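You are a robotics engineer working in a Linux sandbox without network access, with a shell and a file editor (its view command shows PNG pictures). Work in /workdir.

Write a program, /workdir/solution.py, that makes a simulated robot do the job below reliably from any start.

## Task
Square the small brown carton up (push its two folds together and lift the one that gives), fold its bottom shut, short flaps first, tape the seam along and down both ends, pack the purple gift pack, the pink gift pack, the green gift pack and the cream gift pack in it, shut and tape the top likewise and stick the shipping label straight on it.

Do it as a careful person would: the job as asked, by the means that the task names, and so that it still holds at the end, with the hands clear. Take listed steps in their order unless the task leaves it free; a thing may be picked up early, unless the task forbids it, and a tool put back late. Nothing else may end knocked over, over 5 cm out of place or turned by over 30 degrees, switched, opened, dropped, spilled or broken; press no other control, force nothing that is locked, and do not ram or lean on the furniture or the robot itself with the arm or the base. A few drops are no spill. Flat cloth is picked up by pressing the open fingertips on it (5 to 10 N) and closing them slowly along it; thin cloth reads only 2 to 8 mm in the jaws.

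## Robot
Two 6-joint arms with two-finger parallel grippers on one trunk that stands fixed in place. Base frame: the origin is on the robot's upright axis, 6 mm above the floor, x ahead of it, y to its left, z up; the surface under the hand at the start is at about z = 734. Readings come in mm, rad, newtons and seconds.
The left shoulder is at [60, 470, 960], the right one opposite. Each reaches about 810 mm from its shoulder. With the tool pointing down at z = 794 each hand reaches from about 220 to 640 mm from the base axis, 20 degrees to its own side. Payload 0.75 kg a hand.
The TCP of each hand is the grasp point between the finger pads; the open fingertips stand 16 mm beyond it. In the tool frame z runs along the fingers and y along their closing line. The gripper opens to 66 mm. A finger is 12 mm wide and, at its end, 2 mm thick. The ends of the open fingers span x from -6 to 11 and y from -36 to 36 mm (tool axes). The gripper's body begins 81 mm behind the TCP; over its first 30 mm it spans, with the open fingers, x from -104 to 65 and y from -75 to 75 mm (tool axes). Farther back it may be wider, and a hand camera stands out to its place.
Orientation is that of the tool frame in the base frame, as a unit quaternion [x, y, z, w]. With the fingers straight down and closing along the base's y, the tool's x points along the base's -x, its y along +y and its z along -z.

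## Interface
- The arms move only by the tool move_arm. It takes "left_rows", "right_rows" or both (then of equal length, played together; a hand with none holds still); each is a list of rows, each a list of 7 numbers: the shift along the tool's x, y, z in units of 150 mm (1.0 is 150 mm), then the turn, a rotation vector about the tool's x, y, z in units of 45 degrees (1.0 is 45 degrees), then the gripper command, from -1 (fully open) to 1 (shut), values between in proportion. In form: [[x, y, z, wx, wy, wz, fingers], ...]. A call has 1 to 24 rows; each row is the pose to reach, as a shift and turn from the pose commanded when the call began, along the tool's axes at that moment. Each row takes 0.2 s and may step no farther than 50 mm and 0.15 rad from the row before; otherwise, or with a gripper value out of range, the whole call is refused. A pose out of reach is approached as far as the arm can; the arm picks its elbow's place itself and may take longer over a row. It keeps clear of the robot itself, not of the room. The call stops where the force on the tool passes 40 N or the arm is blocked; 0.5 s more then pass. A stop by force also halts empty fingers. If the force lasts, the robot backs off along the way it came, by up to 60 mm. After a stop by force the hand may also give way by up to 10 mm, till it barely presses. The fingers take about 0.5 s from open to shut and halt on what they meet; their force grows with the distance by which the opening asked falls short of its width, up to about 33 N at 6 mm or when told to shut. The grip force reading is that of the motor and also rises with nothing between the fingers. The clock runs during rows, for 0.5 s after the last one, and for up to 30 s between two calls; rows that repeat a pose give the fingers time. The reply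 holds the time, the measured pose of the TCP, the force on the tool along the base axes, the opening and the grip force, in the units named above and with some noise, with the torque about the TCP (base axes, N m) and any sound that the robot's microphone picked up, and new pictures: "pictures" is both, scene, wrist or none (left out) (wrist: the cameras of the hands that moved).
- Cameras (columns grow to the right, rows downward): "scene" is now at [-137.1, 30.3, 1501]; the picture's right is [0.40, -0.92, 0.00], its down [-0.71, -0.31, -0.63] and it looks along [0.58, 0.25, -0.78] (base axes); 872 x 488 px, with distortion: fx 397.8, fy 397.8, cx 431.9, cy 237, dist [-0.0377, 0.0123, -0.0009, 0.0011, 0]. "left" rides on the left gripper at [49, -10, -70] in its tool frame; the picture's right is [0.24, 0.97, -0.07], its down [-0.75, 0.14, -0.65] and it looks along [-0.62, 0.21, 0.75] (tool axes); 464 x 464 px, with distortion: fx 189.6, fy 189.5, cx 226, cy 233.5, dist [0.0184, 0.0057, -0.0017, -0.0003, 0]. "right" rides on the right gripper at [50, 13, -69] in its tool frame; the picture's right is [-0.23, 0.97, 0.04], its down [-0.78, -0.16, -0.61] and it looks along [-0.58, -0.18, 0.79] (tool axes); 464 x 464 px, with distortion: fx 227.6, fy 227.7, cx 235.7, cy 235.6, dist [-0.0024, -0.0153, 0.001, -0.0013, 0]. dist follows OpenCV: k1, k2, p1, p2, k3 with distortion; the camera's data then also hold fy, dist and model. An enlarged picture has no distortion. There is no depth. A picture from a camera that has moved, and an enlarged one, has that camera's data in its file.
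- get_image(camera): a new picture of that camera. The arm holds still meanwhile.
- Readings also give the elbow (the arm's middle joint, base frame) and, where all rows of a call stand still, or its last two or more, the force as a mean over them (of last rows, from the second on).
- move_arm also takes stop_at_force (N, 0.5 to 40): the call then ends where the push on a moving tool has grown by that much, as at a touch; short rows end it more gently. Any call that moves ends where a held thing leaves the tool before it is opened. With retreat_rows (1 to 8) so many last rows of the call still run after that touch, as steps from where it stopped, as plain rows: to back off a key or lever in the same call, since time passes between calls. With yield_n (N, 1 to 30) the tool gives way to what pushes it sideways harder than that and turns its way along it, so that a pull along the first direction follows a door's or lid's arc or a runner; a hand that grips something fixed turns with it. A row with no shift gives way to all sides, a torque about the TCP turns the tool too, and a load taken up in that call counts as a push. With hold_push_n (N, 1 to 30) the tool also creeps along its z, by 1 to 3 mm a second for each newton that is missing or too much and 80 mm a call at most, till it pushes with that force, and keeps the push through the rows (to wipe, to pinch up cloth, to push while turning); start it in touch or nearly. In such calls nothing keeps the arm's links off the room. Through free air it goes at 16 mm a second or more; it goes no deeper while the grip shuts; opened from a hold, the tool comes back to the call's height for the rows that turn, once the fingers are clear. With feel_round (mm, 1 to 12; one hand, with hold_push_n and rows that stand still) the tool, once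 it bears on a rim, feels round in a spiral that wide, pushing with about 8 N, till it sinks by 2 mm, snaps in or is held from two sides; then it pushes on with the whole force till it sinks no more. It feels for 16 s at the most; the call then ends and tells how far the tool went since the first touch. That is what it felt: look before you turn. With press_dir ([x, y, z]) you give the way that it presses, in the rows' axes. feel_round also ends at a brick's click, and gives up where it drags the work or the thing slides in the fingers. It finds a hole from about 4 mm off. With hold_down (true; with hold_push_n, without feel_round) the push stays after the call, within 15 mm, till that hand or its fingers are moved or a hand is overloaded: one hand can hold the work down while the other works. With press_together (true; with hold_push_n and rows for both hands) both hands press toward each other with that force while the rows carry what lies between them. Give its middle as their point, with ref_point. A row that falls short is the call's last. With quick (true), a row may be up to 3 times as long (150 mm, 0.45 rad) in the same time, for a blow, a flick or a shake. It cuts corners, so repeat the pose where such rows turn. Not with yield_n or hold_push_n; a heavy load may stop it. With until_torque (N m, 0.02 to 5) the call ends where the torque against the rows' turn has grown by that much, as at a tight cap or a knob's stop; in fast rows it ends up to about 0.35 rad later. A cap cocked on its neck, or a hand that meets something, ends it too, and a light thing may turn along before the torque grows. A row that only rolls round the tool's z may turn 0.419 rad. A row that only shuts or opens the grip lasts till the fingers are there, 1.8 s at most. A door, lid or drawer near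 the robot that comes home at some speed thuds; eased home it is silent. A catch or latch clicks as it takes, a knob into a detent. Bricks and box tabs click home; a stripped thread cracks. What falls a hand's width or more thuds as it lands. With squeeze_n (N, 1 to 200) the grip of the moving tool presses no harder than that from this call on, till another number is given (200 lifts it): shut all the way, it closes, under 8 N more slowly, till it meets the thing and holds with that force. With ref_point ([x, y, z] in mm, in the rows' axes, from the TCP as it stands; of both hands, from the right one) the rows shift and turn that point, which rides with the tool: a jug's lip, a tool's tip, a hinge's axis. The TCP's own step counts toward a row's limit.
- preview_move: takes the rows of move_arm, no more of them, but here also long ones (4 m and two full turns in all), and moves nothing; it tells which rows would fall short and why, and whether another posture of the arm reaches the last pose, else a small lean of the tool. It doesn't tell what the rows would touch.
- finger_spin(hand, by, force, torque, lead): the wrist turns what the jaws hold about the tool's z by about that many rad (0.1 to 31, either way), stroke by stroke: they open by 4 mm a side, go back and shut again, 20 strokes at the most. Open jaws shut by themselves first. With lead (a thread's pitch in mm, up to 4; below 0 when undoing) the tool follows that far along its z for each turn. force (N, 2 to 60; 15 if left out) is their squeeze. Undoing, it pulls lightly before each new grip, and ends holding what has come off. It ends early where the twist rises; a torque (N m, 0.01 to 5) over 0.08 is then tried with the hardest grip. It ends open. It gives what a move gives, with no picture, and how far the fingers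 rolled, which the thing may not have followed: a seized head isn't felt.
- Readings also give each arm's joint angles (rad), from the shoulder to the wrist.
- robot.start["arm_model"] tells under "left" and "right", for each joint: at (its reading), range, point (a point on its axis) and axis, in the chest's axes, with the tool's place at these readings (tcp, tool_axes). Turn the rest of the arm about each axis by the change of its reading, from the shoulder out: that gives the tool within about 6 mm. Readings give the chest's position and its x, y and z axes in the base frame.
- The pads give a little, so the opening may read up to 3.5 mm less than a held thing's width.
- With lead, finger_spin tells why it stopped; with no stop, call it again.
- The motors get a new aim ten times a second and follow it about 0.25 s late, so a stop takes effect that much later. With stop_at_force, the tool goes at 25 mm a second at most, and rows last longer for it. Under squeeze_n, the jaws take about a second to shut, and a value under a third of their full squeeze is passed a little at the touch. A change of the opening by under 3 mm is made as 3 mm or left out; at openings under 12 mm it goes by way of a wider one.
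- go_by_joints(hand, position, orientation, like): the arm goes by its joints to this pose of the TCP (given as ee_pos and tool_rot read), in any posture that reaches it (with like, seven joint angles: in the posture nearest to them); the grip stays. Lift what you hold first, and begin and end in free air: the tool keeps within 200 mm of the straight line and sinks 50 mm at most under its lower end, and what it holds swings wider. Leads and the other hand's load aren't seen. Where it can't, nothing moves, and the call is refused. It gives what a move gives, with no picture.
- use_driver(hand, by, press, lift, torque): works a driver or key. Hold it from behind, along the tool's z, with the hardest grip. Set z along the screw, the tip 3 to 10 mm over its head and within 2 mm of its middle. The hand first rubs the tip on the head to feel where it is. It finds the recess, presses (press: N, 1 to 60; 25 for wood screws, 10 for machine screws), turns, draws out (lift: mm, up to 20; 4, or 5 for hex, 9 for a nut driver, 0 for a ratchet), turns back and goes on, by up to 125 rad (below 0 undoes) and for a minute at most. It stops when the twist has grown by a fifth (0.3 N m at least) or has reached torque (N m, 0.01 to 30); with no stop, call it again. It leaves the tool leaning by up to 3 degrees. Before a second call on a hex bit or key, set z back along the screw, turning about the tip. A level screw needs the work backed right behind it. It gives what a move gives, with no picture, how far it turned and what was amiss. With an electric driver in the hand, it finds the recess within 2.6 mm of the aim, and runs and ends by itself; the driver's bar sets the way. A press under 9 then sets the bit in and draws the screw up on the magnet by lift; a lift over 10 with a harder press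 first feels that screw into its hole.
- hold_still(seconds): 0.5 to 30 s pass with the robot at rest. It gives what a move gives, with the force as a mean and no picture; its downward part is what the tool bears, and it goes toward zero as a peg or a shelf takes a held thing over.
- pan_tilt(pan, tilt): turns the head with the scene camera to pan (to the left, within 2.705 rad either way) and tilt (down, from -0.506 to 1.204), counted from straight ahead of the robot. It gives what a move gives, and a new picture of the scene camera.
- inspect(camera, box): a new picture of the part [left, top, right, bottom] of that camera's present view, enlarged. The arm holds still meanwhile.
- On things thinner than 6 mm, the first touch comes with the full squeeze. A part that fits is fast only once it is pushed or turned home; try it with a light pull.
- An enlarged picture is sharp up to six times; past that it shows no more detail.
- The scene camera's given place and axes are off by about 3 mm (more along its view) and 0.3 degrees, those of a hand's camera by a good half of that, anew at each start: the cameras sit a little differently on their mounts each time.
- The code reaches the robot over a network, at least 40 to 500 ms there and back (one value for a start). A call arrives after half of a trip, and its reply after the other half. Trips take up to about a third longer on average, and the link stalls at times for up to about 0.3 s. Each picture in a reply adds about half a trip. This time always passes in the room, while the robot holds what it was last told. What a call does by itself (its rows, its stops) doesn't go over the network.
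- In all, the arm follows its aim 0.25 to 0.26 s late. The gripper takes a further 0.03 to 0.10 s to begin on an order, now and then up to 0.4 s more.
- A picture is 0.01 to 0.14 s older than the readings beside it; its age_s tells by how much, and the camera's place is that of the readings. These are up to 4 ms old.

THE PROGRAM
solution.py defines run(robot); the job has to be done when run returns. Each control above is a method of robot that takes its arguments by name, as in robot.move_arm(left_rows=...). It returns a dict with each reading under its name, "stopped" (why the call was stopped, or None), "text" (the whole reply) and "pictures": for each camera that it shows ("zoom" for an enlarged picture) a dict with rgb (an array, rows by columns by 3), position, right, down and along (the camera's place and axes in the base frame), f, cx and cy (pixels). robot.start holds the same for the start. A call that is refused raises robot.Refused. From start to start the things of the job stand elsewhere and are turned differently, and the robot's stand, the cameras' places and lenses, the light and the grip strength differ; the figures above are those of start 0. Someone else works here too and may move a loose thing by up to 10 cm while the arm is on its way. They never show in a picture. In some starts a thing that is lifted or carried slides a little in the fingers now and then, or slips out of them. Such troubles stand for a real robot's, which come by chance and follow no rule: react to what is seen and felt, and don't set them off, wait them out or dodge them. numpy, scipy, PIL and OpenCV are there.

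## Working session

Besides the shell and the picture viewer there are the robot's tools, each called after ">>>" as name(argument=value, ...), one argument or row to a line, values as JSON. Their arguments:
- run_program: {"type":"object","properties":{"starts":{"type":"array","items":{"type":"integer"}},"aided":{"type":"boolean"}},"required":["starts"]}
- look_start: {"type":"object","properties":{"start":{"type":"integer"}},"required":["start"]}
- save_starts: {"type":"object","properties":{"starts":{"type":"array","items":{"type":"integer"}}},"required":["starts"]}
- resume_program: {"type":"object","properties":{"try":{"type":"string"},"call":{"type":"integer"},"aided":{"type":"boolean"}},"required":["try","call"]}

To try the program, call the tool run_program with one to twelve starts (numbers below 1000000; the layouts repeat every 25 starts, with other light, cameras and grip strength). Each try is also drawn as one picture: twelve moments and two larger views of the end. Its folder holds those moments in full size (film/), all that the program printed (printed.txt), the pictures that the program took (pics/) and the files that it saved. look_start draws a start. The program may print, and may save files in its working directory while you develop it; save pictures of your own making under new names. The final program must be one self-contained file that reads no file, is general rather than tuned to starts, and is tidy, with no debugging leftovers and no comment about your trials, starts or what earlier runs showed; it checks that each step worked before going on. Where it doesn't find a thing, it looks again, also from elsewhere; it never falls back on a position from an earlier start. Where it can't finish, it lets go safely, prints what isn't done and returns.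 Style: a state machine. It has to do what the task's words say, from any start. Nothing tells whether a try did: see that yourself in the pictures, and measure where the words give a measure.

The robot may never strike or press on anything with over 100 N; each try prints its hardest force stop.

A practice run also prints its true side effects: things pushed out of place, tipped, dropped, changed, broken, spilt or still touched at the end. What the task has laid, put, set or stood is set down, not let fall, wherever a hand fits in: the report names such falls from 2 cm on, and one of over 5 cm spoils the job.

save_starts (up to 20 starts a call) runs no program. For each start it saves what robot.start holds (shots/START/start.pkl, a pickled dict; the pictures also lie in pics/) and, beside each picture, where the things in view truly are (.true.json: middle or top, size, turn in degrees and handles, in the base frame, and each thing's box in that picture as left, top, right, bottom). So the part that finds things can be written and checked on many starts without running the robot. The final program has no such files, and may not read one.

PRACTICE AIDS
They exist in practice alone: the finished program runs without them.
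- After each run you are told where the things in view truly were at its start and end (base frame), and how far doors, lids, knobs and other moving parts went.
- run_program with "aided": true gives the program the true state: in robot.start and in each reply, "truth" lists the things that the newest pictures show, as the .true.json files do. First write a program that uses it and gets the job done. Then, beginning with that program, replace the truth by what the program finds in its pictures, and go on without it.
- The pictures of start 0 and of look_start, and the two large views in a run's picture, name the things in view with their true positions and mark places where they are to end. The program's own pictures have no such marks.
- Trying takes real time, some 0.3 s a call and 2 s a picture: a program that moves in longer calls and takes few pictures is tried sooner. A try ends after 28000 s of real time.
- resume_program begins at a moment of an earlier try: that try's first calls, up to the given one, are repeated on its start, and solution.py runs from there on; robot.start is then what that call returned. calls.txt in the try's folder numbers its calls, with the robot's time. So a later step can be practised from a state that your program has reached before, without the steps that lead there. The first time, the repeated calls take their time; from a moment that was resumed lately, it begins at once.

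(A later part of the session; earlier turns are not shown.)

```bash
        for _ in range(10):
            if push() < 26:
                rig.play({left: [left.command.shifted(-2.5 * along)], right: [right.command.shifted(2.5 * along)]})
        crease = left.pose @ TIP - along * (gap - 9 - Carton.SHORT)
        radius = Carton.SHORT - 2
        for angle in range(10, 78, 8):
            spoke = Z * sin(angle) - along * cos(angle)
            lean = eased.turned(bench.base.R[:, 0], -max(0, angle - 50) / 2, left.pose @ TIP)
            rig.play({left: [left.command.toward(lean, 0.7)], right: right.commands([tip(-1, crease + radius * spoke)])})
            radius += np.clip((right.force @ spoke - 9) / 3, -3, 4)
        down = [crease + (radius + more) * (Z * sin(angle) - along * cos(angle)) for angle, more in ((60, 2), (45, 4), (25, 6))]
        rig.move({right: [tip(-1, at) for at in (*down, down[-1] - 40 * along + 10 * Z, down[-1] - 60 * along + 90 * Z)]}, mm=20)
        rig.move({left: left.pose.shifted(100 * Z + 20 * along)})
        return self.check_opened

    def check_opened(self):
        self.rig.park(self.left, self.right)
        self.bench.see_lying_carton()
        return self.stand_carton if self.bench.carton.corner > 13 else self.open_carton

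    def stand_carton(self):
        """Pinch the raised fold, and roll the carton onto its top flaps."""
        rig, bench, right = self.rig, self.bench, self.right
        self.again = self.check_opened
        across, along = bench.base.R.T[:2]
        corner = bench.carton.corner
        low = bench.base @ (0, 120, Carton.CARD)
        raised = low - Carton.LONG * along + Carton.SHORT * (Z * sin(corner) - along * cos(corner))
        diagonal, sloping = unit(low - raised), along * cos(20) - Z * sin(20)

        def fork(at, slope):
            ahead = (along * cos(slope) - Z * sin(slope)) * cos(20) + across * sin(20)
            return Pose.placing(TIP, at - 20 * across, aim(ahead, y=along * sin(slope) + Z * cos(slope)))

        def sheet(roll, slope, lift):
            middle = low - 205 * cos(slope) * along + Z * (lift + 205 * sin(slope) + 133 * sin(roll) * cos(slope))
            return Pose(middle, turn(across, -slope) @ aim(Z * sin(roll) - across * cos(roll), y=along))

        grip = sheet(0, 20, 0).inverse() @ fork(low - 368 * sloping, 20)
        rolling = [sheet(*step) @ grip for step in ((0, 20, 0), (20, 14, 12), (45, 8, 15), (70, 3, 15), (90, 0, 15), (90, 0, -5))]
        entry = [fork(raised - 50 * diagonal + 35 * Z, 30), fork(raised + 30 * diagonal + 10 * Z, 28), rolling[0]]
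        rig.fingers([right], OPEN)
        rig.begin(right, entry + rolling)
        rig.move({right: entry}, mm=15)
        rig.fingers([right], SHUT)
        if not 4 < right.width < 16:
            raise Trouble("the fold is not between the fingers")
        self.again = self.check_standing
        bench.carton = Carton(sheet(90, 0, 0).shifted(-20 * across), 25.0)
        rig.move({right: rolling[1:]}, mm=10, rad=0.08)
        rig.move({right: rolling[-1].shifted(5 * Z)}, mm=0.5, ease=OPEN)
        rig.move({right: right.pose.shifted(30 * Z - 90 * along)}, mm=10)
        return self.check_standing

    def check_standing(self):
        self.again = self.check_opened
        self.rig.park(self.left, self.right)
        self.bench.see_carton()
        return self.square_carton

    def square_carton(self):
        """With a short flap in each hand, bend the corners past square and back."""
        rig, bench = self.rig, self.bench
        self.again = self.check_standing
        carton, there = bench.carton, self.station(self.SQUARING)

        def pinch(side, part, corner, lift):
            held = Carton(carton.frame.toward(there.frame, part), corner)
            return held.pinch("left" if side > 0 else "right", -12, 55 + lift, side)

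        bending = [(0, carton.corner, 12), (0.5, max(60, carton.corner), 12), (1, 95, 12), (1, 132, 12), (1, 92, 12), (1, 92, -2)]
        rig.fingers(rig.arms, opening(min(40, 97 * sin(carton.corner))))
        for arm, way in self.both(pinch, (0, carton.corner, 55), *bending).items():
            rig.begin(arm, way)
        if bench.see_carton().frame.gap(carton.frame)[0] > 4:
            raise Trouble("the carton has been moved")
        rig.move(self.both(pinch, (0, carton.corner, 40)))
        rig.move(self.both(pinch, (0, carton.corner, 0)), mm=8)
        rig.fingers(rig.arms, SHUT)
        self.check_pinch(*rig.arms)
        bench.carton = replace(there, corner=80.0)
        rig.move(self.both(pinch, *bending), mm=12)
        self.check_pinch(*rig.arms)
        bench.carton = replace(there, corner=91.0)
        return self.fold_bottom_short_flaps

    # ------------------------------------------------------------ folding

    def fold_bottom_short_flaps(self):
        """Push both short flaps far in, so that they spring back no higher than level."""
        rig, carton = self.rig, self.bench.carton
        self.again = self.check_bottom_short_flaps

        def pad(side, fold, width=4.0, out=None, along=24):
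            tilt = np.interp(fold, (0, 90, 100, 120, 140, 160), (0, -30, -30, -12, 0, 8))
            return carton.pad("left" if side > 0 else "right", fold, out or np.interp(fold, (90, 150), (57, 50)),
                              -along * side, side, tilt, -side * min(fold, 140) / 7, width)

        if self.left.grip != SHUT:
            rig.fingers(rig.arms, opening(40))
            for arm, way in self.both(pad, (0, 40, 120), (100, 40)).items():
                rig.begin(arm, way)
        rig.move(self.both(pad, (0, 40)), mm=3, ease=opening(40))
        self.bench.carton = carton.folded({0: 90, 1: 90})
        rig.move(self.both(pad, *[(fold, 40) for fold in range(10, 101, 10)]), mm=8)
        rig.move(self.both(pad, (110, 20), (120,)), mm=4, ease=SHUT)
        rig.move(self.both(pad, (130,), (143,), (156,), (168,)), mm=6)
        rig.move(self.both(pad, (140,), (115,), (90,), (30, 4, 130)))
        return self.check_bottom_short_flaps

    def check_bottom_short_flaps(self):
        self.rig.park(self.left, self.right)
        carton = self.bench.see_carton(loose=(0, 1))
        self.again = self.fold_bottom_short_flaps
        if min(carton.upper[:2]) < 82 or abs(carton.corner - 90) > 6:
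            raise Trouble("the short flaps do not stay down")
        self.tick("square the carton up")
        return self.turn_carton

    def turn_carton(self):
        """Turn the carton by a long flap, so that each hand faces one long flap."""
        rig, left, carton, there = self.rig, self.left, self.bench.see_carton(), self.station(self.BOTTOM_UP)

        def pinch(part, out, facing):
            return replace(carton, frame=carton.frame.toward(there.frame, part)).pinch("back", 30, out, facing, -30)

        rig.fingers([left], opening(40))
        way = rig.begin(left, *([pinch(*step, facing) for step in ((0, 130), (0, 50), (0.5, 52), (1, 50), (1, 130))] for facing in (1, -1)))
        rig.move({left: way[1]}, mm=15)
        rig.fingers([left], SHUT)
        self.check_pinch(left)
        self.bench.carton = there
        rig.move({left: way[2:4]}, mm=12, rad=0.08)
        rig.fingers([left], opening(40))
        rig.move({left: [way[4], way[4].shifted(150 * Y)]})
        if abs(wrapped(self.bench.see_carton().frame.yaw - there.frame.yaw)) > 8:
            raise Trouble("the carton did not turn with the hand")
        return self.fold_bottom_long_flaps

    def fold_bottom_long_flaps(self):
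        """Each hand folds a long flap with one finger while the other backs the wall."""
        rig, left, right = self.rig, self.left, self.right
        carton = self.bench.see_carton(loose=(2, 3))
        outward = carton.frame.R[:, 0]
        rig.fingers(rig.arms, OPEN)
        ways = {}
        for arm, side, sign in ((left, "back", 1), (right, "front", -1)):
            options = [[carton.fork(side, fold, 52, 0, facing, swing=swing) for fold in (-10, 0, 15, 30, 45, 60, 75, 90, 96)]
                       for swing in (0, 12, -12) for facing in (1, -1)]
            ways[arm] = rig.begin(arm, *([way[0].shifted(50 * sign * outward + 15 * Z), *way] for way in options))
        rig.move({arm: way[1] for arm, way in ways.items()}, mm=15)
        self.bench.carton = carton.folded({2: 45, 3: 45})
        rig.move({arm: way[2:] for arm, way in ways.items()}, mm=5)
        rig.press(right, 14)
        rig.move({left: [ways[left][5], ways[left][5].shifted(90 * outward + 60 * Z)]}, mm=20)
        self.bench.see_carton(carton.folded({2: 90, 3: 45}), loose=(3,))
        return self.hold_lid

    def fold_top_flaps(self):
        """Fold the short flaps, and while the left hand holds the near one, the right long flap over them."""
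        rig, left, right = self.rig, self.left, self.right
        carton = self.bench.see_carton(loose=(2, 3, 0, 1))
        outward = carton.frame.R[:, 0]

        def pad(side, fold, out=None):
            out = out or np.interp(fold, (96, 150), (57, 50))
            if side > 0:
                return carton.pad("left", fold, out, -25, -1, -15 if fold < 100 else 3, 10)
            return carton.pad("right", fold, out, np.interp(fold, (110, 150), (-5, 24)), -1, np.interp(fold, (140, 160), (0, 8)), 20)

        rig.fingers(rig.arms, SHUT, squeeze_n=200)
        for arm, way in self.both(pad, (-12, 115), (-18, 60), (96,)).items():
            rig.begin(arm, way)
        rig.move(self.both(pad, (-18, 60)), mm=15)
        self.bench.carton = carton.folded({0: 50, 1: 80})
        rig.move(self.both(pad, *[(fold,) for fold in range(0, 97, 12)]), mm=8)
        rig.move({left: pad(1, 104), right: pad(-1, 120)}, mm=4)
        rig.press(left, 14)
        rig.move({right: [pad(-1, fold) for fold in (130, 145, 160, 172)]}, mm=6)
        rig.move({right: [*(pad(-1, fold) for fold in (140, 115, 90)), pad(-1, 30, 110), pad(-1, 30, 130).shifted(-160 * outward)]})
        carton = self.bench.see_carton(carton.folded({0: 106, 1: 90}), loose=(1,))
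        if carton.upper[1] < 78:
            raise Trouble("the far short flap does not stay down")
        rig.move({left: [carton.pad("left", fold, 74, -25, -1, 5, 10).turned(Z, -30) for fold in (88, 100)]}, mm=5)
        rig.press(left, 14)
        way = [carton.fork("front", fold, np.interp(fold, (0, 60), (64, 52)), -25, -1, 27) for fold in (-40, -20, *range(0, 91, 15), 96)]
        rig.begin(right, [way[0].shifted(30 * (Z - outward)), *way])
        rig.move({right: way[0]}, mm=15, grip=OPEN)
        rig.move({right: way[1:]}, mm=5)
        rig.press(right, 14)
        rig.move({left: [left.pose.shifted(130 * Z + 20 * outward), left.pose.shifted(140 * Z + 200 * outward)]}, mm=20)
        self.bench.see_carton(carton.folded({0: 90, 1: 90, 2: 90}), loose=(3,))
        return self.hold_lid

    def hold_lid(self):
        """The left hand folds its long flap and takes over the other one too."""
        rig, left, right, carton = self.rig, self.left, self.right, self.bench.carton
        self.again = self.refold
        outward = carton.frame.R[:, 0]
        steps = [(fold, 69, 55) for fold in np.linspace(min(38, carton.upper[3] - 12), 78, 6)]
        way = [carton.poke(fold, out, 30, slope) for fold, out, slope in (*steps, (84, 80, 60), (86, 100, 65), (93, 100, 65))]
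        rig.begin(left, [way[0].shifted(50 * outward + 30 * Z), *way])
        rig.move({left: way[0]}, mm=15, grip=SHUT)
        rig.move({left: way[1:]}, mm=6)
        rig.press(left, 20)
        rig.move({right: right.pose.shifted(80 * Z - 120 * outward)})
        rig.park(right)
        if min(self.bench.see_carton(replace(carton, upper=(90,) * 4), loose=(2, 3)).upper[2:]) < 82:
            raise Trouble("the long flaps are not down")
        return self.take_gun

    def refold(self):
        """The long flaps have been let go."""
        self.bench.carton = self.bench.carton.folded({2: 45, 3: 45})
        return self.spread_flaps if self.bench.carton.lower else self.fold_bottom_long_flaps

    # ------------------------------------------------------------ taping

    def gun_ways(self, gun, grip):
        """Ways down to the lying gun, turned a little where the wrist needs it."""
        hands = [(gun @ grip).turned(Z, angle) for angle in (0, 3, -3, 6, -6, 9, -9)]
        ways = [[hand.shifted(70 * Z), hand] for hand in hands]
        for way in ways:
            joints = self.right.postures(way[0])[0]
            if self.right.leeway(way, joints) > 0.02:
                return way[1], joints
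        raise Trouble("the tape gun's place is out of reach")

    def take_gun(self):
        """Pick the gun up by its handle, again if it has been moved or slips out."""
        rig, bench, right = self.rig, self.bench, self.right
        self.again = self.refold
        for _ in range(self.TRIES):
            try:
                right.held, right.load = [], 0.0
                rig.fingers([right], opening(50))
                rig.park(right)
                bench.see_gun()
                rig.travel(right, self.gun_ways(bench.gun, Gun.GRIP)[1])
                gun = bench.still_there(right, Gun.SHAPE, bench.gun)
                hand = self.gun_ways(gun, Gun.GRIP)[0]
                rig.move({right: hand}, mm=12)
                rig.settle({right: hand})
                rig.fingers([right], SHUT)
                if abs(right.width - 23) < 5:
                    self.gun_home, self.gun_grip, bench.gun = self.gun_home or gun, Gun.GRIP, None
                    right.held, right.load = moved(Gun.GRIP.inverse(), Gun.BULK), 4.0
                    rig.move({right: hand.shifted(40 * Z)}, mm=8)
                    rig.travel(right, self.GUN_RAISED)
                    return self.lay_tape
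            except Trouble as trouble:
                if right.held and right.width > 15:
                    raise
                print(f"take_gun: {trouble}")
        raise Trouble("the tape gun cannot be picked up")

    def see_gun_in_hand(self):
        right = self.right
        gun, share = find_held([self.eyes.wrist(right)], Gun.SHAPE, right.pose @ Gun.GRIP.inverse(), Gun.GRIP @ (0, 0, 5), (4, 1, 4, 2, 10, 5))
        if share < 0.4:
            raise Trouble("the tape gun does not sit in the hand")
        self.gun_grip = gun.inverse() @ right.pose

    def roll(self, *steps, mm=4.0):
        """Take the gun's roller through places in the seam's frame, each with the handle's slope."""
        seam = self.bench.carton.seam
        self.rig.move({self.right: [seam @ Pose.placing(Gun.ROLLER, place, aim(-Y, x=X * cos(slope) - Z * sin(slope))) @ self.gun_grip
                                    for *place, slope in steps]}, mm=mm, rad=min(0.08, mm / 100))

    def lay_tape(self):
        """Roll the tape up the far end, along the seam and down the near end, and tip the gun to cut it."""
        rig, left, carton = self.rig, self.left, self.bench.carton
        self.again = self.check_tape
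        self.strips += 1
        self.roll((134, -110, 16, 80), mm=20)
        self.see_gun_in_hand()
        rig.heard = ""
        self.roll((162, -60, 6, 88), (160, 0, -34, 88), (158, 0, -55, 88), mm=12)
        self.roll((106, 0, -55, 88))
        self.roll((106, 0, -14, 88))
        self.roll((106, 0, 4, 82), (102, 0, 2, 60), (96, 0, -5, 45), (43, 0, -7, 45))
        if "rip" not in rig.heard:
            raise Trouble("the tape did not take")
        aside = carton.poke(90, 36, 0, 65)
        rig.move({left: [left.pose.shifted(15 * Z), aside.shifted(15 * Z), aside.shifted(-3 * Z)]}, mm=8)
        rig.press(left, 20)
        self.roll((0, 0, -7, 40), (-126, 0, -7, 39), mm=5)
        self.roll((-155, 0, -7, 38), (-155, 0, -15, 38))
        self.roll((-119, 0, -15, 38))
        self.roll((-119, 0, -50, 38))
        for slope in (44, 50, 56):
            if "snap" not in rig.heard:
                self.roll((-119, 0, -52, slope))
        self.roll((-180, 0, -48, 45), (-205, 0, 5, 45), mm=6)
        self.roll((-200, -30, 40, 60), (-100, -200, 60, 75), mm=12)
        return self.put_gun_back

    def lay_gun_down(self):
        rig, right = self.rig, self.right
        rig.travel(right, self.GUN_RAISED)
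        hand, joints = self.gun_ways(self.gun_home, self.gun_grip)
        rig.travel(right, joints)
        rig.move({right: hand}, mm=8)
        right.held, right.load = [], 0.0
        rig.fingers([right], opening(50))
        rig.move({right: hand.shifted(90 * Z)})
        self.bench.gun = self.gun_home

    def put_gun_back(self):
        self.again = self.check_tape
        self.lay_gun_down()
        self.rig.move({self.left: [self.left.pose.shifted(40 * Z), self.left.pose.shifted(150 * (Y + Z))]})
        self.rig.park(self.left, self.right)
        self.bench.see_gun()
        return self.check_tape

    def check_tape(self):
        carton = self.bench.see_carton(replace(self.bench.carton, upper=(90,) * 4), loose=(2, 3))
        self.rig.begin(self.right, *([carton.seam @ Pose((200, -40, 60), aim((-0.2, 0.3, -1), x=X))],))
        self.eyes.wrist(self.right)
        self.rig.park(self.right)
        self.tick("shut and tape its top" if carton.lower else "shut and tape its bottom")
        return self.take_label if carton.lower else self.flip_carton

    # ------------------------------------------------------------ packing

    def flip_carton(self):
        """Hold the carton between both hands' tips and roll it over."""
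        rig, bench = self.rig, self.bench
        carton = bench.see_carton()
        self.again = self.check_flipped

        def tip(side, out, lift, roll):
            ahead = -side * X * cos(10) - Z * sin(10)
            axes = turn(ahead, -side * (roll + 55)) @ aim(ahead, x=Z)
            return carton.frame @ Pose.placing(TIP, (side * (89 + out), 0, lift - 27), axes)

        over = [(-17, 0, 0), *[(-17, 78, roll) for roll in range(0, 181, 45)], (-17, -31, 180)]
        rig.fingers(rig.arms, SHUT)
        for arm, way in self.both(tip, (50, 60, 0), *over).items():
            rig.begin(arm, way)
        rig.move(self.both(tip, (12, 0, 0)), mm=20)
        rig.settle({self.left: tip(1, 12, 0, 0), self.right: tip(-1, 12, 0, 0)}, 3)
        rig.move(self.both(tip, *over), mm=10, rad=0.1)
        rig.move(self.both(tip, (15, -28, 180), (50, 100, 180)), mm=10)
        return self.check_flipped

    def check_flipped(self):
        bench = self.bench
        self.again = self.flip_carton
        frame = bench.carton.frame
        self.rig.park(self.left, self.right)
        bench.see_carton(Carton(level(*frame.p[:2], bench.table + Carton.LID, frame.yaw), 180 - bench.carton.corner, lower=90.0))
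        return self.spread_flaps

    def spread_flaps(self):
        """Bend both long flaps outward to make room for the hand, and bring the carton within its reach."""
        rig = self.rig
        carton, there = self.bench.see_carton(loose=(2, 3)), self.station(self.UPRIGHT)
        rig.fingers(rig.arms, opening(45))
        ways = {}
        for arm, side, lean, fold in ((self.left, "back", -20, carton.upper[3]), (self.right, "front", 0, carton.upper[2])):
            steps = [(0, fold, 125), (0, fold, 50), *[(k / 4, fold - (65 + fold) * k / 4, 50) for k in (1, 2, 3, 4)],
                     (1, -49, 50), (1, -32, 50), (1, -32, 125)]
            ways[arm] = rig.begin(arm, *([replace(carton, frame=carton.frame.toward(there.frame, part)).pinch(side, 0, out, facing, lean, bend)
                                          for part, bend, out in steps] for facing in (1, -1)))
        rig.move({arm: way[1] for arm, way in ways.items()}, mm=15)
        rig.fingers(rig.arms, SHUT)
        self.check_pinch(*rig.arms)
        self.bench.carton = there.folded({2: -28, 3: -28})
        rig.move({arm: way[2:-1] for arm, way in ways.items()}, mm=6)
        rig.fingers(rig.arms, OPEN)
        rig.move({arm: way[-1] for arm, way in ways.items()}, mm=15)
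        rig.park(*rig.arms)
        if max(self.bench.see_carton(loose=(2, 3)).upper[2:]) > -18:
            raise Trouble("the long flaps do not stay spread")
        return self.pack_gift if self.bench.packs else self.fold_top_flaps

    def pack_grasp(self, top):
        """The best way to take a pack: the hand in the pack's frame, and its way down."""
        bench, left, height = self.bench, self.left, self.bench.pack_size[2]
        near = [bench.PLATFORM, *bench.carton.blocks()]
        options = []
        for frame in (f for f in (top, top.turned(Z, 180)) if f.R[1, 0] > -0.3):
            for lean, roll in itertools.product((12, 18, 24), range(-21, 28, 3)):
                grip = Pose.placing(TIP, (-14, 0, 9 - height), aim(-Z * cos(lean) - X * sin(lean), x=X))
                hand = (frame @ grip).turned(frame.R[:, 0], -roll, frame @ grip @ TIP)
                hand = hand.shifted(Z * max(0, 33 * abs(sin(roll)) - 6) - frame.R[:, 1] * roll / 9)
                stretch = np.linalg.norm(hand @ (0, 0, -left.HAND) + 50 * Z - left.shoulder)
                room = self.rig.clearance(left, [hand, hand.shifted(50 * Z)], near, 66).min()
                liked = np.interp(top.p[0], (480, 560), (0, 6))
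                cost = abs(roll - liked) + lean / 2 + 3 * max(0, 12 - room) + 5 * max(0, stretch - 592)
                options.append((cost, grip, [hand.shifted(50 * Z), hand]))
        return min(options, key=lambda option: option[0])[1:]

    def pack_gift(self):
        """Take the next pack and lay it in the carton."""
        rig, bench, left = self.rig, self.bench, self.left
        colour = next(c for c in self.SLOTS if c in bench.packs)
        along, layer, roll = self.SLOTS[colour]
        _, width, height = bench.pack_size
        shape = Pack.shape(bench.pack_size)
        carton = bench.see_carton()
        bench.see_pack(colour)
        rig.fingers([left], OPEN)
        rig.begin(left, self.pack_grasp(bench.packs[colour])[1])
        grip, way = self.pack_grasp(bench.still_there(left, shape, bench.packs[colour]))
        rig.move({left: way}, mm=8)
        rig.fingers([left], SHUT, squeeze_n=14)
        if not width - 8 < left.width < width + 14:
            raise Trouble(f"the {colour} gift pack is not between the fingers")
        left.held = moved(grip.inverse(), shape)
        rig.move({left: way[0].shifted(20 * unit(left.shoulder - way[0].p))}, mm=10)

        def hand(y, z, tilt=0.0):
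            return carton.frame @ Pose((0, y, z + width / 2 * sin(tilt)), turn(X, tilt)) @ grip

        rest = (layer + 1) * height - 45
        above = hand(0.55 * along, height + 145).turned(carton.frame.R[:, 1], 15)
        rig.travel(left, left.postures(above)[0])
        rig.move({left: hand(0.55 * along, height + 65)}, mm=20)
        expected = left.pose @ grip.inverse()
        seen, share = find_held([self.eyes.wrist(left)], shape, expected, grip.p, (6, 1, 4, 2, 10, 2))
        if share > 0.4:
            grip = Pose(seen.inverse() @ left.pose.p, grip.R)
        rig.move({left: [hand(0.55 * along, height + 65), hand(along, rest + 45, roll), hand(along, rest, roll)]}, mm=8)
        rig.settle({left: hand(along, rest, roll)}, 3)
        if left.width < width - 8:
            raise Trouble(f"the {colour} gift pack has slipped out")
        left.held = []
        rig.fingers([left], opening(width + 7))
        del bench.packs[colour]
        self.tick(f"pack the {colour} gift pack")
        self.again = self.pack_gift if bench.packs else self.fold_top_flaps
        rig.move({left: [hand(along, rest + 45, roll), hand(0.55 * along, height + 65), above]}, mm=20)
        rig.park(left)
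        return self.again

    # ------------------------------------------------------------ labelling

    def take_label(self):
        """Pinch the end of the label that stands out from its feeder, and peel it off."""
        rig, bench, right = self.rig, self.bench, self.right
        bench.see_label()
        near = [*bench.carton.blocks(), *moved(bench.gun, Gun.BULK)]

        def grip(slope, facing):
            return Pose.placing(TIP, (15 - Label.LENGTH / 2, 0, -3), aim(X * cos(slope) - Z * sin(slope), x=Y * facing))

        def way(label, hand):
            return [label @ hand @ Pose((0, 0, -45)), label @ hand, label @ hand.shifted((-30, 0, 25)), label @ hand.shifted((-90, 0, 160))]

        slopes = [s for s in range(25, 70, 5) if rig.clearance(right, way(bench.label, grip(s, 1)), near, 24).min() > 10] or [70]
        rig.fingers([right], opening(24), squeeze_n=200)
        hand = bench.label.inverse() @ rig.begin(right, *(way(bench.label, grip(s, f)) for s in slopes[:3] for f in (1, -1)))[1]
        poses = way(bench.still_there(right, [*Label.EDGE, Label.FEEDER], bench.label), hand)
        rig.move({right: poses[1]}, mm=8)
        rig.settle({right: poses[1]})
        rig.fingers([right], SHUT)
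        rig.move({right: poses[2:]}, mm=8)
        self.label_grip = np.sign(hand.R[1, 0])
        self.eyes.wrist(right)
        return self.stick_label

    def stick_label(self):
        """Lay the label down from its free end on, beside the tape, and wipe it on."""
        rig, left, right = self.rig, self.left, self.right
        place = self.bench.see_carton().seam @ Pose((3, -45, 0))

        def hand(slope, lift=0.0, back=0.0):
            at = (57 - 99 * cos(slope) - back, 0, 3 + lift + 99 * sin(slope))
            return place @ Pose.placing(TIP, at, aim(X * cos(36) - Z * sin(36), x=Y * self.label_grip))

        def finger(x, lift):
            return place @ Pose.placing((-4, 0, 16), (x, 0, lift), aim(-Y * sin(50) - Z * cos(50), x=Z))

        rig.move({right: [hand(45, 80), hand(45, 25)]}, mm=20)
        self.eyes.close(moved(place, Label.EDGE), 80)
        rig.move({right: [hand(slope) for slope in (45, 30, 15, 0)]}, mm=5)
        rig.begin(left, [finger(35, 60), finger(35, 0)])
        rig.move({left: [finger(35, 15), finger(35, -8)]}, mm=6, grip=SHUT)
        rig.move({right: hand(0, 4)}, mm=1, ease=opening(10))
        rig.move({right: [hand(0, 8, 30), hand(0, 60, 80)]}, mm=5)
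        rig.park(right)
        rig.move({left: [finger(*step) for step in ((-54, -8), (-54, 15), (0, 15), (0, -8), (54, -8), (54, 60))]}, mm=6)
        rig.park(left)
        self.bench.see_carton()
        self.tick("stick the label on")
        return None

    def tick(self, item):
        if item in self.to_do:
            self.to_do.remove(item)


def run(robot):
    Job(robot).run()
E
python3 - <<'E'
p='/workdir/src/a_geometry.py'; s=open(p).read()
s=s.replace("import copy\n","import collections\nimport copy\n").replace("CORNERS =","TIP = np.array([2.0, 0.0, 16.0])\nCORNERS =",1); open(p,'w').write(s)
E
cat > dev/d.py <<'E'
"""harness for the real program: logs calls, pictures, fits and pickles the job at each state"""
import sys,time,copyreg,traceback; sys.path.insert(0,'/workdir/dev')
import h
from h import *
class Tap:
    def __init__(s,robot,n=0):
        s.r=robot; s.start=robot.start; s.Refused=robot.Refused; s.n=n; s.T={}; s.new={}; s.job=None; s.full=open('full.txt','w',buffering=1); os.makedirs('my',exist_ok=True); s.peak=0; s.pics=True
    def __reduce__(s): return (int,())
    def __getattr__(s,name):
        def f(**k):
            fr=[x for x in traceback.extract_stack() if x.filename.endswith('g_job.py')]
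            r=getattr(s.r,name)(**k); s.n+=1; arms=s.job.rig.arms
            if 'left_ee_pos' in r:
                for a in arms: a.read(r); s.peak=max(s.peak,np.linalg.norm(a.force))
            if r.get('pictures'): s.new={t['name']:t for t in r.get('truth') or []}; s.T.update(s.new)
            for n,c in r.get('pictures',{}).items() if s.pics else ():
                Image.fromarray(c['rgb']).save(f'my/{s.n:03d}_{n}.png',compress_level=1)
                json.dump({**{a:(b.tolist() if hasattr(b,'tolist') else b) for a,b in c.items() if a!='rgb'},'shift':s.job.eyes.shift.tolist(),'state':s.job.state.__name__,'arms':{a.side:dict(p=a.reading.p.tolist(),R=a.reading.R.tolist(),q=a.joints.tolist(),w=a.width,off=a.camera_offset.tolist()) for a in arms},'truth':s.new},open(f'my/{s.n:03d}_{n}.json','w'))
            print(f"#{s.n} L{fr[-1].lineno if fr else 0} {name}",*[f"{a.side[0]} p{I(a.pose.p)} F{I(a.force)} w{a.width} q{I(np.degrees(a.joints))}" for a in arms if a.side+'_rows' in k or k.get('hand')==a.side],file=s.full)
            if name not in('inspect','get_image'):
                ex=[l[:160] for l in r['text'].split('\n') if not l.startswith(('time_s','left_','right_','chest','head pan','left joints allow','right joints allow','stops so far'))]
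                if ex:
                    print('   !!',ex,file=s.full); ex=[l for l in ex if 'as much as was asked' not in l and not re.fullmatch('heard:( rip,?| snap,?)+',l)]
                    if ex: print(f'   #{s.n} L{fr[-1].lineno if fr else 0} !!',*[re.sub(r'\(the readings.*|; the commanded.*|, approached as far as the arm can','',l) for l in ex])
            if name=='go_by_joints': print(f'   #{s.n} swing')
            return r
        return f
NOTE=[]
def watch(tap):
    def wrap(name,fmt):
        f=getattr(h,name); f=getattr(f,'inner',f)
        def g(*a,**k):
            r=f(*a,**k)
            try: NOTE.append(f'#{tap.n}'+fmt(r,*a))
            except Exception as e: NOTE.append(f'#{tap.n}{name}?{type(e).__name__}')
            return r
        g.inner=f; setattr(h,name,g)
    def near(F):
        c=[(np.linalg.norm(F@o-vec(*t['centre'])),F@o-t['centre']) for n,t in tap.new.items() if 'centre' in t and 'goal' not in n for o in [vec(-37,-10,0) if 'gun' in n else vec(0,0,-t['size'][2]/2) if 'pack' in n else vec(0,0,0)]]
        return I(min(c,key=lambda x:x[0])[1]) if c else ''
    def cart(r,*a):
        o=f'C{r[1]:.2f} '+cstr(r[0])
        if 'small brown carton' in tap.new:
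            t=truecarton(tap.new); e=np.abs(np.r_[r[0].frame.p-t.frame.p,2*wrapped(r[0].frame.yaw-t.frame.yaw),r[0].corner-t.corner,(vec(*r[0].upper)-t.upper)*.7])
            o=f'C{r[1]:.2f}'+(I(r[0].upper) if a[3] else '')+(f'th{t.corner:.0f}' if abs(t.corner-90)>4 else '')+(' ERR '+cstr(r[0],t) if e.max()>5 else '')
        return o
    def held(r,views,shape,frame,pivot,*a):
        d=frame.inverse()@r[0]; o=f'H{r[1]:.2f}{I(d@pivot-pivot)}{I(np.degrees(rotvec(d.R)))}'
        if len(shape)>1 and 'red tape gun' in tap.new: o+='rollerErr'+I(r[0]@Gun.ROLLER-truegun(tap.new['red tape gun'],r[0])@(Gun.ROLLER+(37,10,0)))
        return o+(near(r[0]) if len(shape)==1 else '')
    wrap('find_carton',cart); wrap('find_held',held)
    wrap('slide',lambda r,*a:f'S{r[1]:.2f}'+near(r[0]))
    wrap('find_lying_carton',lambda r,*a:f'Ly{r[2]:.2f} th{r[1]:.0f}'+near(r[0]))
    wrap('calibrate',lambda r,*a:f'cal{r[2]:.2f} '+' '.join(str(np.degrees(z)).replace('  ',' ') for z in r[0].values())+I(r[1]))
    for n in('find_flat_carton','find_pack','find_gun','find_label'): wrap(n,lambda r,*a,n=n:f'{n[5]}{r[0]:.2f}')
def states(run):
    return pickle.load(open(sorted(glob.glob(f'/workdir/runs/{run}*/job.pkl'))[0],'rb'))
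def main(resume=None,until=None,hook=None):
    def run(robot):
        sys.stdout=open('out.txt','w',buffering=1); tap=Tap(robot,resume[1] if resume else 0); log={}
        if resume:
            log={k:v for k,v in states(resume[0]).items() if k<=tap.n}; job=pickle.loads(log[tap.n]); job.rig.robot=tap
        else: job=Job(tap)
        tap.job=job; watch(tap)
        try:
            if hook: hook(job)
            while True:
                w=job.eyes.wide
                if w: job.eyes.wide=copy.copy(w); job.eyes.wide.tones=None
                log[tap.n]=pickle.dumps(job); job.eyes.wide=w; pickle.dump(log,open('job.pkl','wb'))
                if not job.state or job.state.__name__==until or sum(job.failures.values())>getattr(job,'most',6): break
                n,name,t0=tap.n,job.state.__name__,time.process_time(); tap.peak=0; NOTE.clear()
                try: job.step()
                finally: print(f'@{n} {name} F{tap.peak:.0f} {time.process_time()-t0:.0f}s',*NOTE)
            print(f'@{tap.n} END',job.to_do)
        except Exception: print(traceback.format_exc()[-900:])
    return run
E
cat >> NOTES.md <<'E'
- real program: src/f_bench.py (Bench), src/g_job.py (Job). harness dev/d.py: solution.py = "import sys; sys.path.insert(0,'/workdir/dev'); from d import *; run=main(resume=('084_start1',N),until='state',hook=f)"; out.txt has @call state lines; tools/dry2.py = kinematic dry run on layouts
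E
cat > tools/dry2.py <<'E'
"""kinematic dry run of the whole job on saved layouts, with perception replaced by expectations"""
import sys,tempfile; sys.path.insert(0,'/workdir/dev'); from d import *
def dry(start):
    st=pickle.load(open(f'/workdir/shots/{start}/start.pkl','rb')); T={}
    for f in glob.glob(f'/workdir/runs/*_start{start}/my/00*scene.json')[-1:]: T.update(json.load(open(f)).get('truth',{}))
    for j in (0,25,50):
        for f in glob.glob(f'/workdir/shots/{start%25+j}/pics/*.true.json'): T.update({t['name']:t for t in json.load(open(f))['things']})
    T.setdefault('red tape gun',dict(centre=[450,-420,0],yaw=0)); z=T['small brown carton']['foot_top_z'][0]; out=[]; worst={}
    class Fake:
        Refused=KeyError; start=st; n=0
        def __init__(s): s.a={k:Arm(k,st) for k in('left','right')}
        def rep(s):
            s.n+=1; r=dict(stopped=None,text='time_s',pictures={k:st['pictures'].get(k,st['pictures']['scene']) for k in('scene','zoom','left','right')})
            for k,a in s.a.items(): r.update({k+'_ee_pos':a.command.p,k+'_tool_rot':Rotation.from_matrix(a.command.R).as_quat(),k+'_joint angles':np.insert(a.motors,2,0),k+'_force':[0,30 if k=='left' else -30,19] if job.state.__name__!='open_carton' else [0,9 if k=='left' else -9,5],k+'_width':a.width,k+'_wrist_torque':[0,0,0]})
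            return r
        def move_arm(s,**k):
            name=job.state.__name__
            for n,a in s.a.items():
                c=a.command; real=getattr(job,n)
                for row in k.get(n+'_rows',[]):
                    a.command=c@Pose(np.array(row[:3])*150,from_rotvec(np.array(row[3:6])*math.pi/4)); q=a.solve(a.command,a.motors)
                    if min((q-a.LOW).min(),(a.HIGH-q).min())<0 or np.abs(q-a.motors).max()>1.2: worst[name,n[0],'limit']=I(np.degrees(q))
                    a.motors=q; a.width=max({'stand_carton':8,'take_gun':22,'pack_gift':job.bench.pack_size[1],'square_carton':3,'turn_carton':3,'spread_flaps':3}.get(name,0),33-33*row[6])
                    b=job.bench; obs={'plat':[b.PLATFORM],'pack':b.pack_blocks() if name!='pack_gift' else [],'gun':moved(b.gun,Gun.BULK) if b.gun and 'gun' not in name else [],'feed':moved(b.label,Label.FEEDER) if b.label else [],'carton':b.carton.blocks() if name in('take_gun','put_gun_back','take_label','check_tape') and n=='right' or name=='pack_gift' else []}
                    P=a.command@real.points(a.width)
                    for o,bl in obs.items():
                        d=distances(P,bl).min() if bl else 99
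                        if d<8: worst[name,n[0],o]=min(round(d),worst.get((name,n[0],o),99))
                    if 'stop_at_force' in k and (a.command@TIP)[2]<z: r=s.rep(); r['stopped']="in row 5 row's line"; return r
            r=s.rep(); r['text']='heard: rip' if name=='lay_tape' else ''; return r
        def go_by_joints(s,hand,position,orientation,like=None):
            worst[job.state.__name__,hand[0],'swing']=''; a=s.a[hand]; a.command=Pose(position,Rotation.from_quat(orientation).as_matrix()); a.motors=a.solve(a.command,np.delete(like,2)); return s.rep()
        def __getattr__(s,n): return lambda **k:s.rep()
    Arm.droop=lambda s,q:(np.zeros(6),np.zeros(6))
    def flat(b,measure_table=0): t=T['small brown carton']; b.base=level(*t['centre'][:2],z,t['yaw']+90); b.table=z; b.carton=Carton.lying(b.base,2)
    def lying(b): b.carton=Carton.lying(b.base,20)
    def carton(b,guess=None,loose=(),**k): b.carton=guess or b.carton; return b.carton
    def pack(b,c): t=T[c+' gift pack']; b.packs[c]=level(*t['centre'][:2],z+t['size'][2],t['yaw']); return t['size']
    def gun(b): t=T['red tape gun']; b.gun=level(*t['centre'][:2],z+29,t['yaw'])@Pose((37,10,0))
    def label(b): t=T['shipping label']; b.label=level(*t['centre'],t['yaw']+90)
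    Bench.see_flat_carton,Bench.see_lying_carton,Bench.see_carton,Bench.see_pack,Bench.see_gun,Bench.see_label=flat,lying,carton,pack,gun,label
    h.slide=lambda v,s,f,*a:(f,1); h.find_held=lambda v,s,f,*a:(f,1); h.calibrate=lambda *a:({},np.zeros(3),1); h.camera_offset=lambda *a:np.zeros(3)
    exec(os.environ.get('DRY',''),globals(),locals())
    if os.path.exists('/workdir/tools/drymore.py'): exec(open('/workdir/tools/drymore.py').read(),globals(),locals())
    f=Fake(); job=Job(f); job.TRIES=1; job.run()
    print(start,f.n,*[f'{a}/{b}/{c}:{v}' for (a,b,c),v in worst.items()],flush=True)
for k in sys.argv[1:] or range(12): dry(int(k))
E
time python3 tools/dry2.py 1
```

```text
check_tape: the right hand does not reach thereTraceback (most recent call last):
  File "/workdir/src/g_job.py", line 34, in step
    self.state = state()
                 ~~~~~^^
  File "/workdir/src/g_job.py", line 472, in check_tape
    self.rig.begin(self.right, *([carton.seam @ Pose((200, -40, 60), aim((-0.2, 0.3, -1), x=X))],))
    ~~~~~~~~~~~~~~^^^^^^^^^^^^^^^^^^^^^^^^^^^^^^^^^^^^^^^^^^^^^^^^^^^^^^^^^^^^^^^^^^^^^^^^^^^^^^^^^
  File "/workdir/src/b_arms.py", line 271, in begin
    raise Trouble(f"the {arm.side} hand does not reach there")
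h.Trouble: the right hand does not reach there

During handling of the above exception, another exception occurred:

Traceback (most recent call last):
  File "/workdir/tools/dry2.py", line 47, in <module>
    for k in sys.argv[1:] or range(12): dry(int(k))
                                        ~~~^^^^^^^^
  File "/workdir/tools/dry2.py", line 45, in dry
    f=Fake(); job=Job(f); job.TRIES=1; job.run()
                                       ~~~~~~~^^
  File "/workdir/src/g_job.py", line 26, in run
    self.step()
    ~~~~~~~~~^^
  File "/workdir/src/g_job.py", line 39, in step
    self.let_go()
    ~~~~~~~~~~~^^
  File "/workdir/src/g_job.py", line 47, in let_go
    self.rig.fingers([arm], max(OPEN, opening(arm.width + 25)), squeeze_n=200)
    ~~~~~~~~~~~~~~~~^^^^^^^^^^^^^^^^^^^^^^^^^^^^^^^^^^^^^^^^^^^^^^^^^^^^^^^^^^
  File "/workdir/src/b_arms.py", line 214, in fingers
    self.play({arm: [arm.command] * 3 for arm in arms}, **options)
    ~~~~~~~~~^^^^^^^^^^^^^^^^^^^^^^^^^^^^^^^^^^^^^^^^^^^^^^^^^^^^^
  File "/workdir/src/b_arms.py", line 187, in play
    reply = self.call("move_arm", **rows, **options)
  File "/workdir/src/b_arms.py", line 164, in call
    reply = getattr(self.robot, name)(**arguments)
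  File "/workdir/tools/dry2.py", line 17, in move_arm
    name=job.state.__name__
         ^^^^^^^^^^^^^^^^^^
AttributeError: 'NoneType' object has no attribute '__name__'. Did you mean: '__ne__'?

real	0m2.339s
user	0m2.323s
sys	0m0.127s
```

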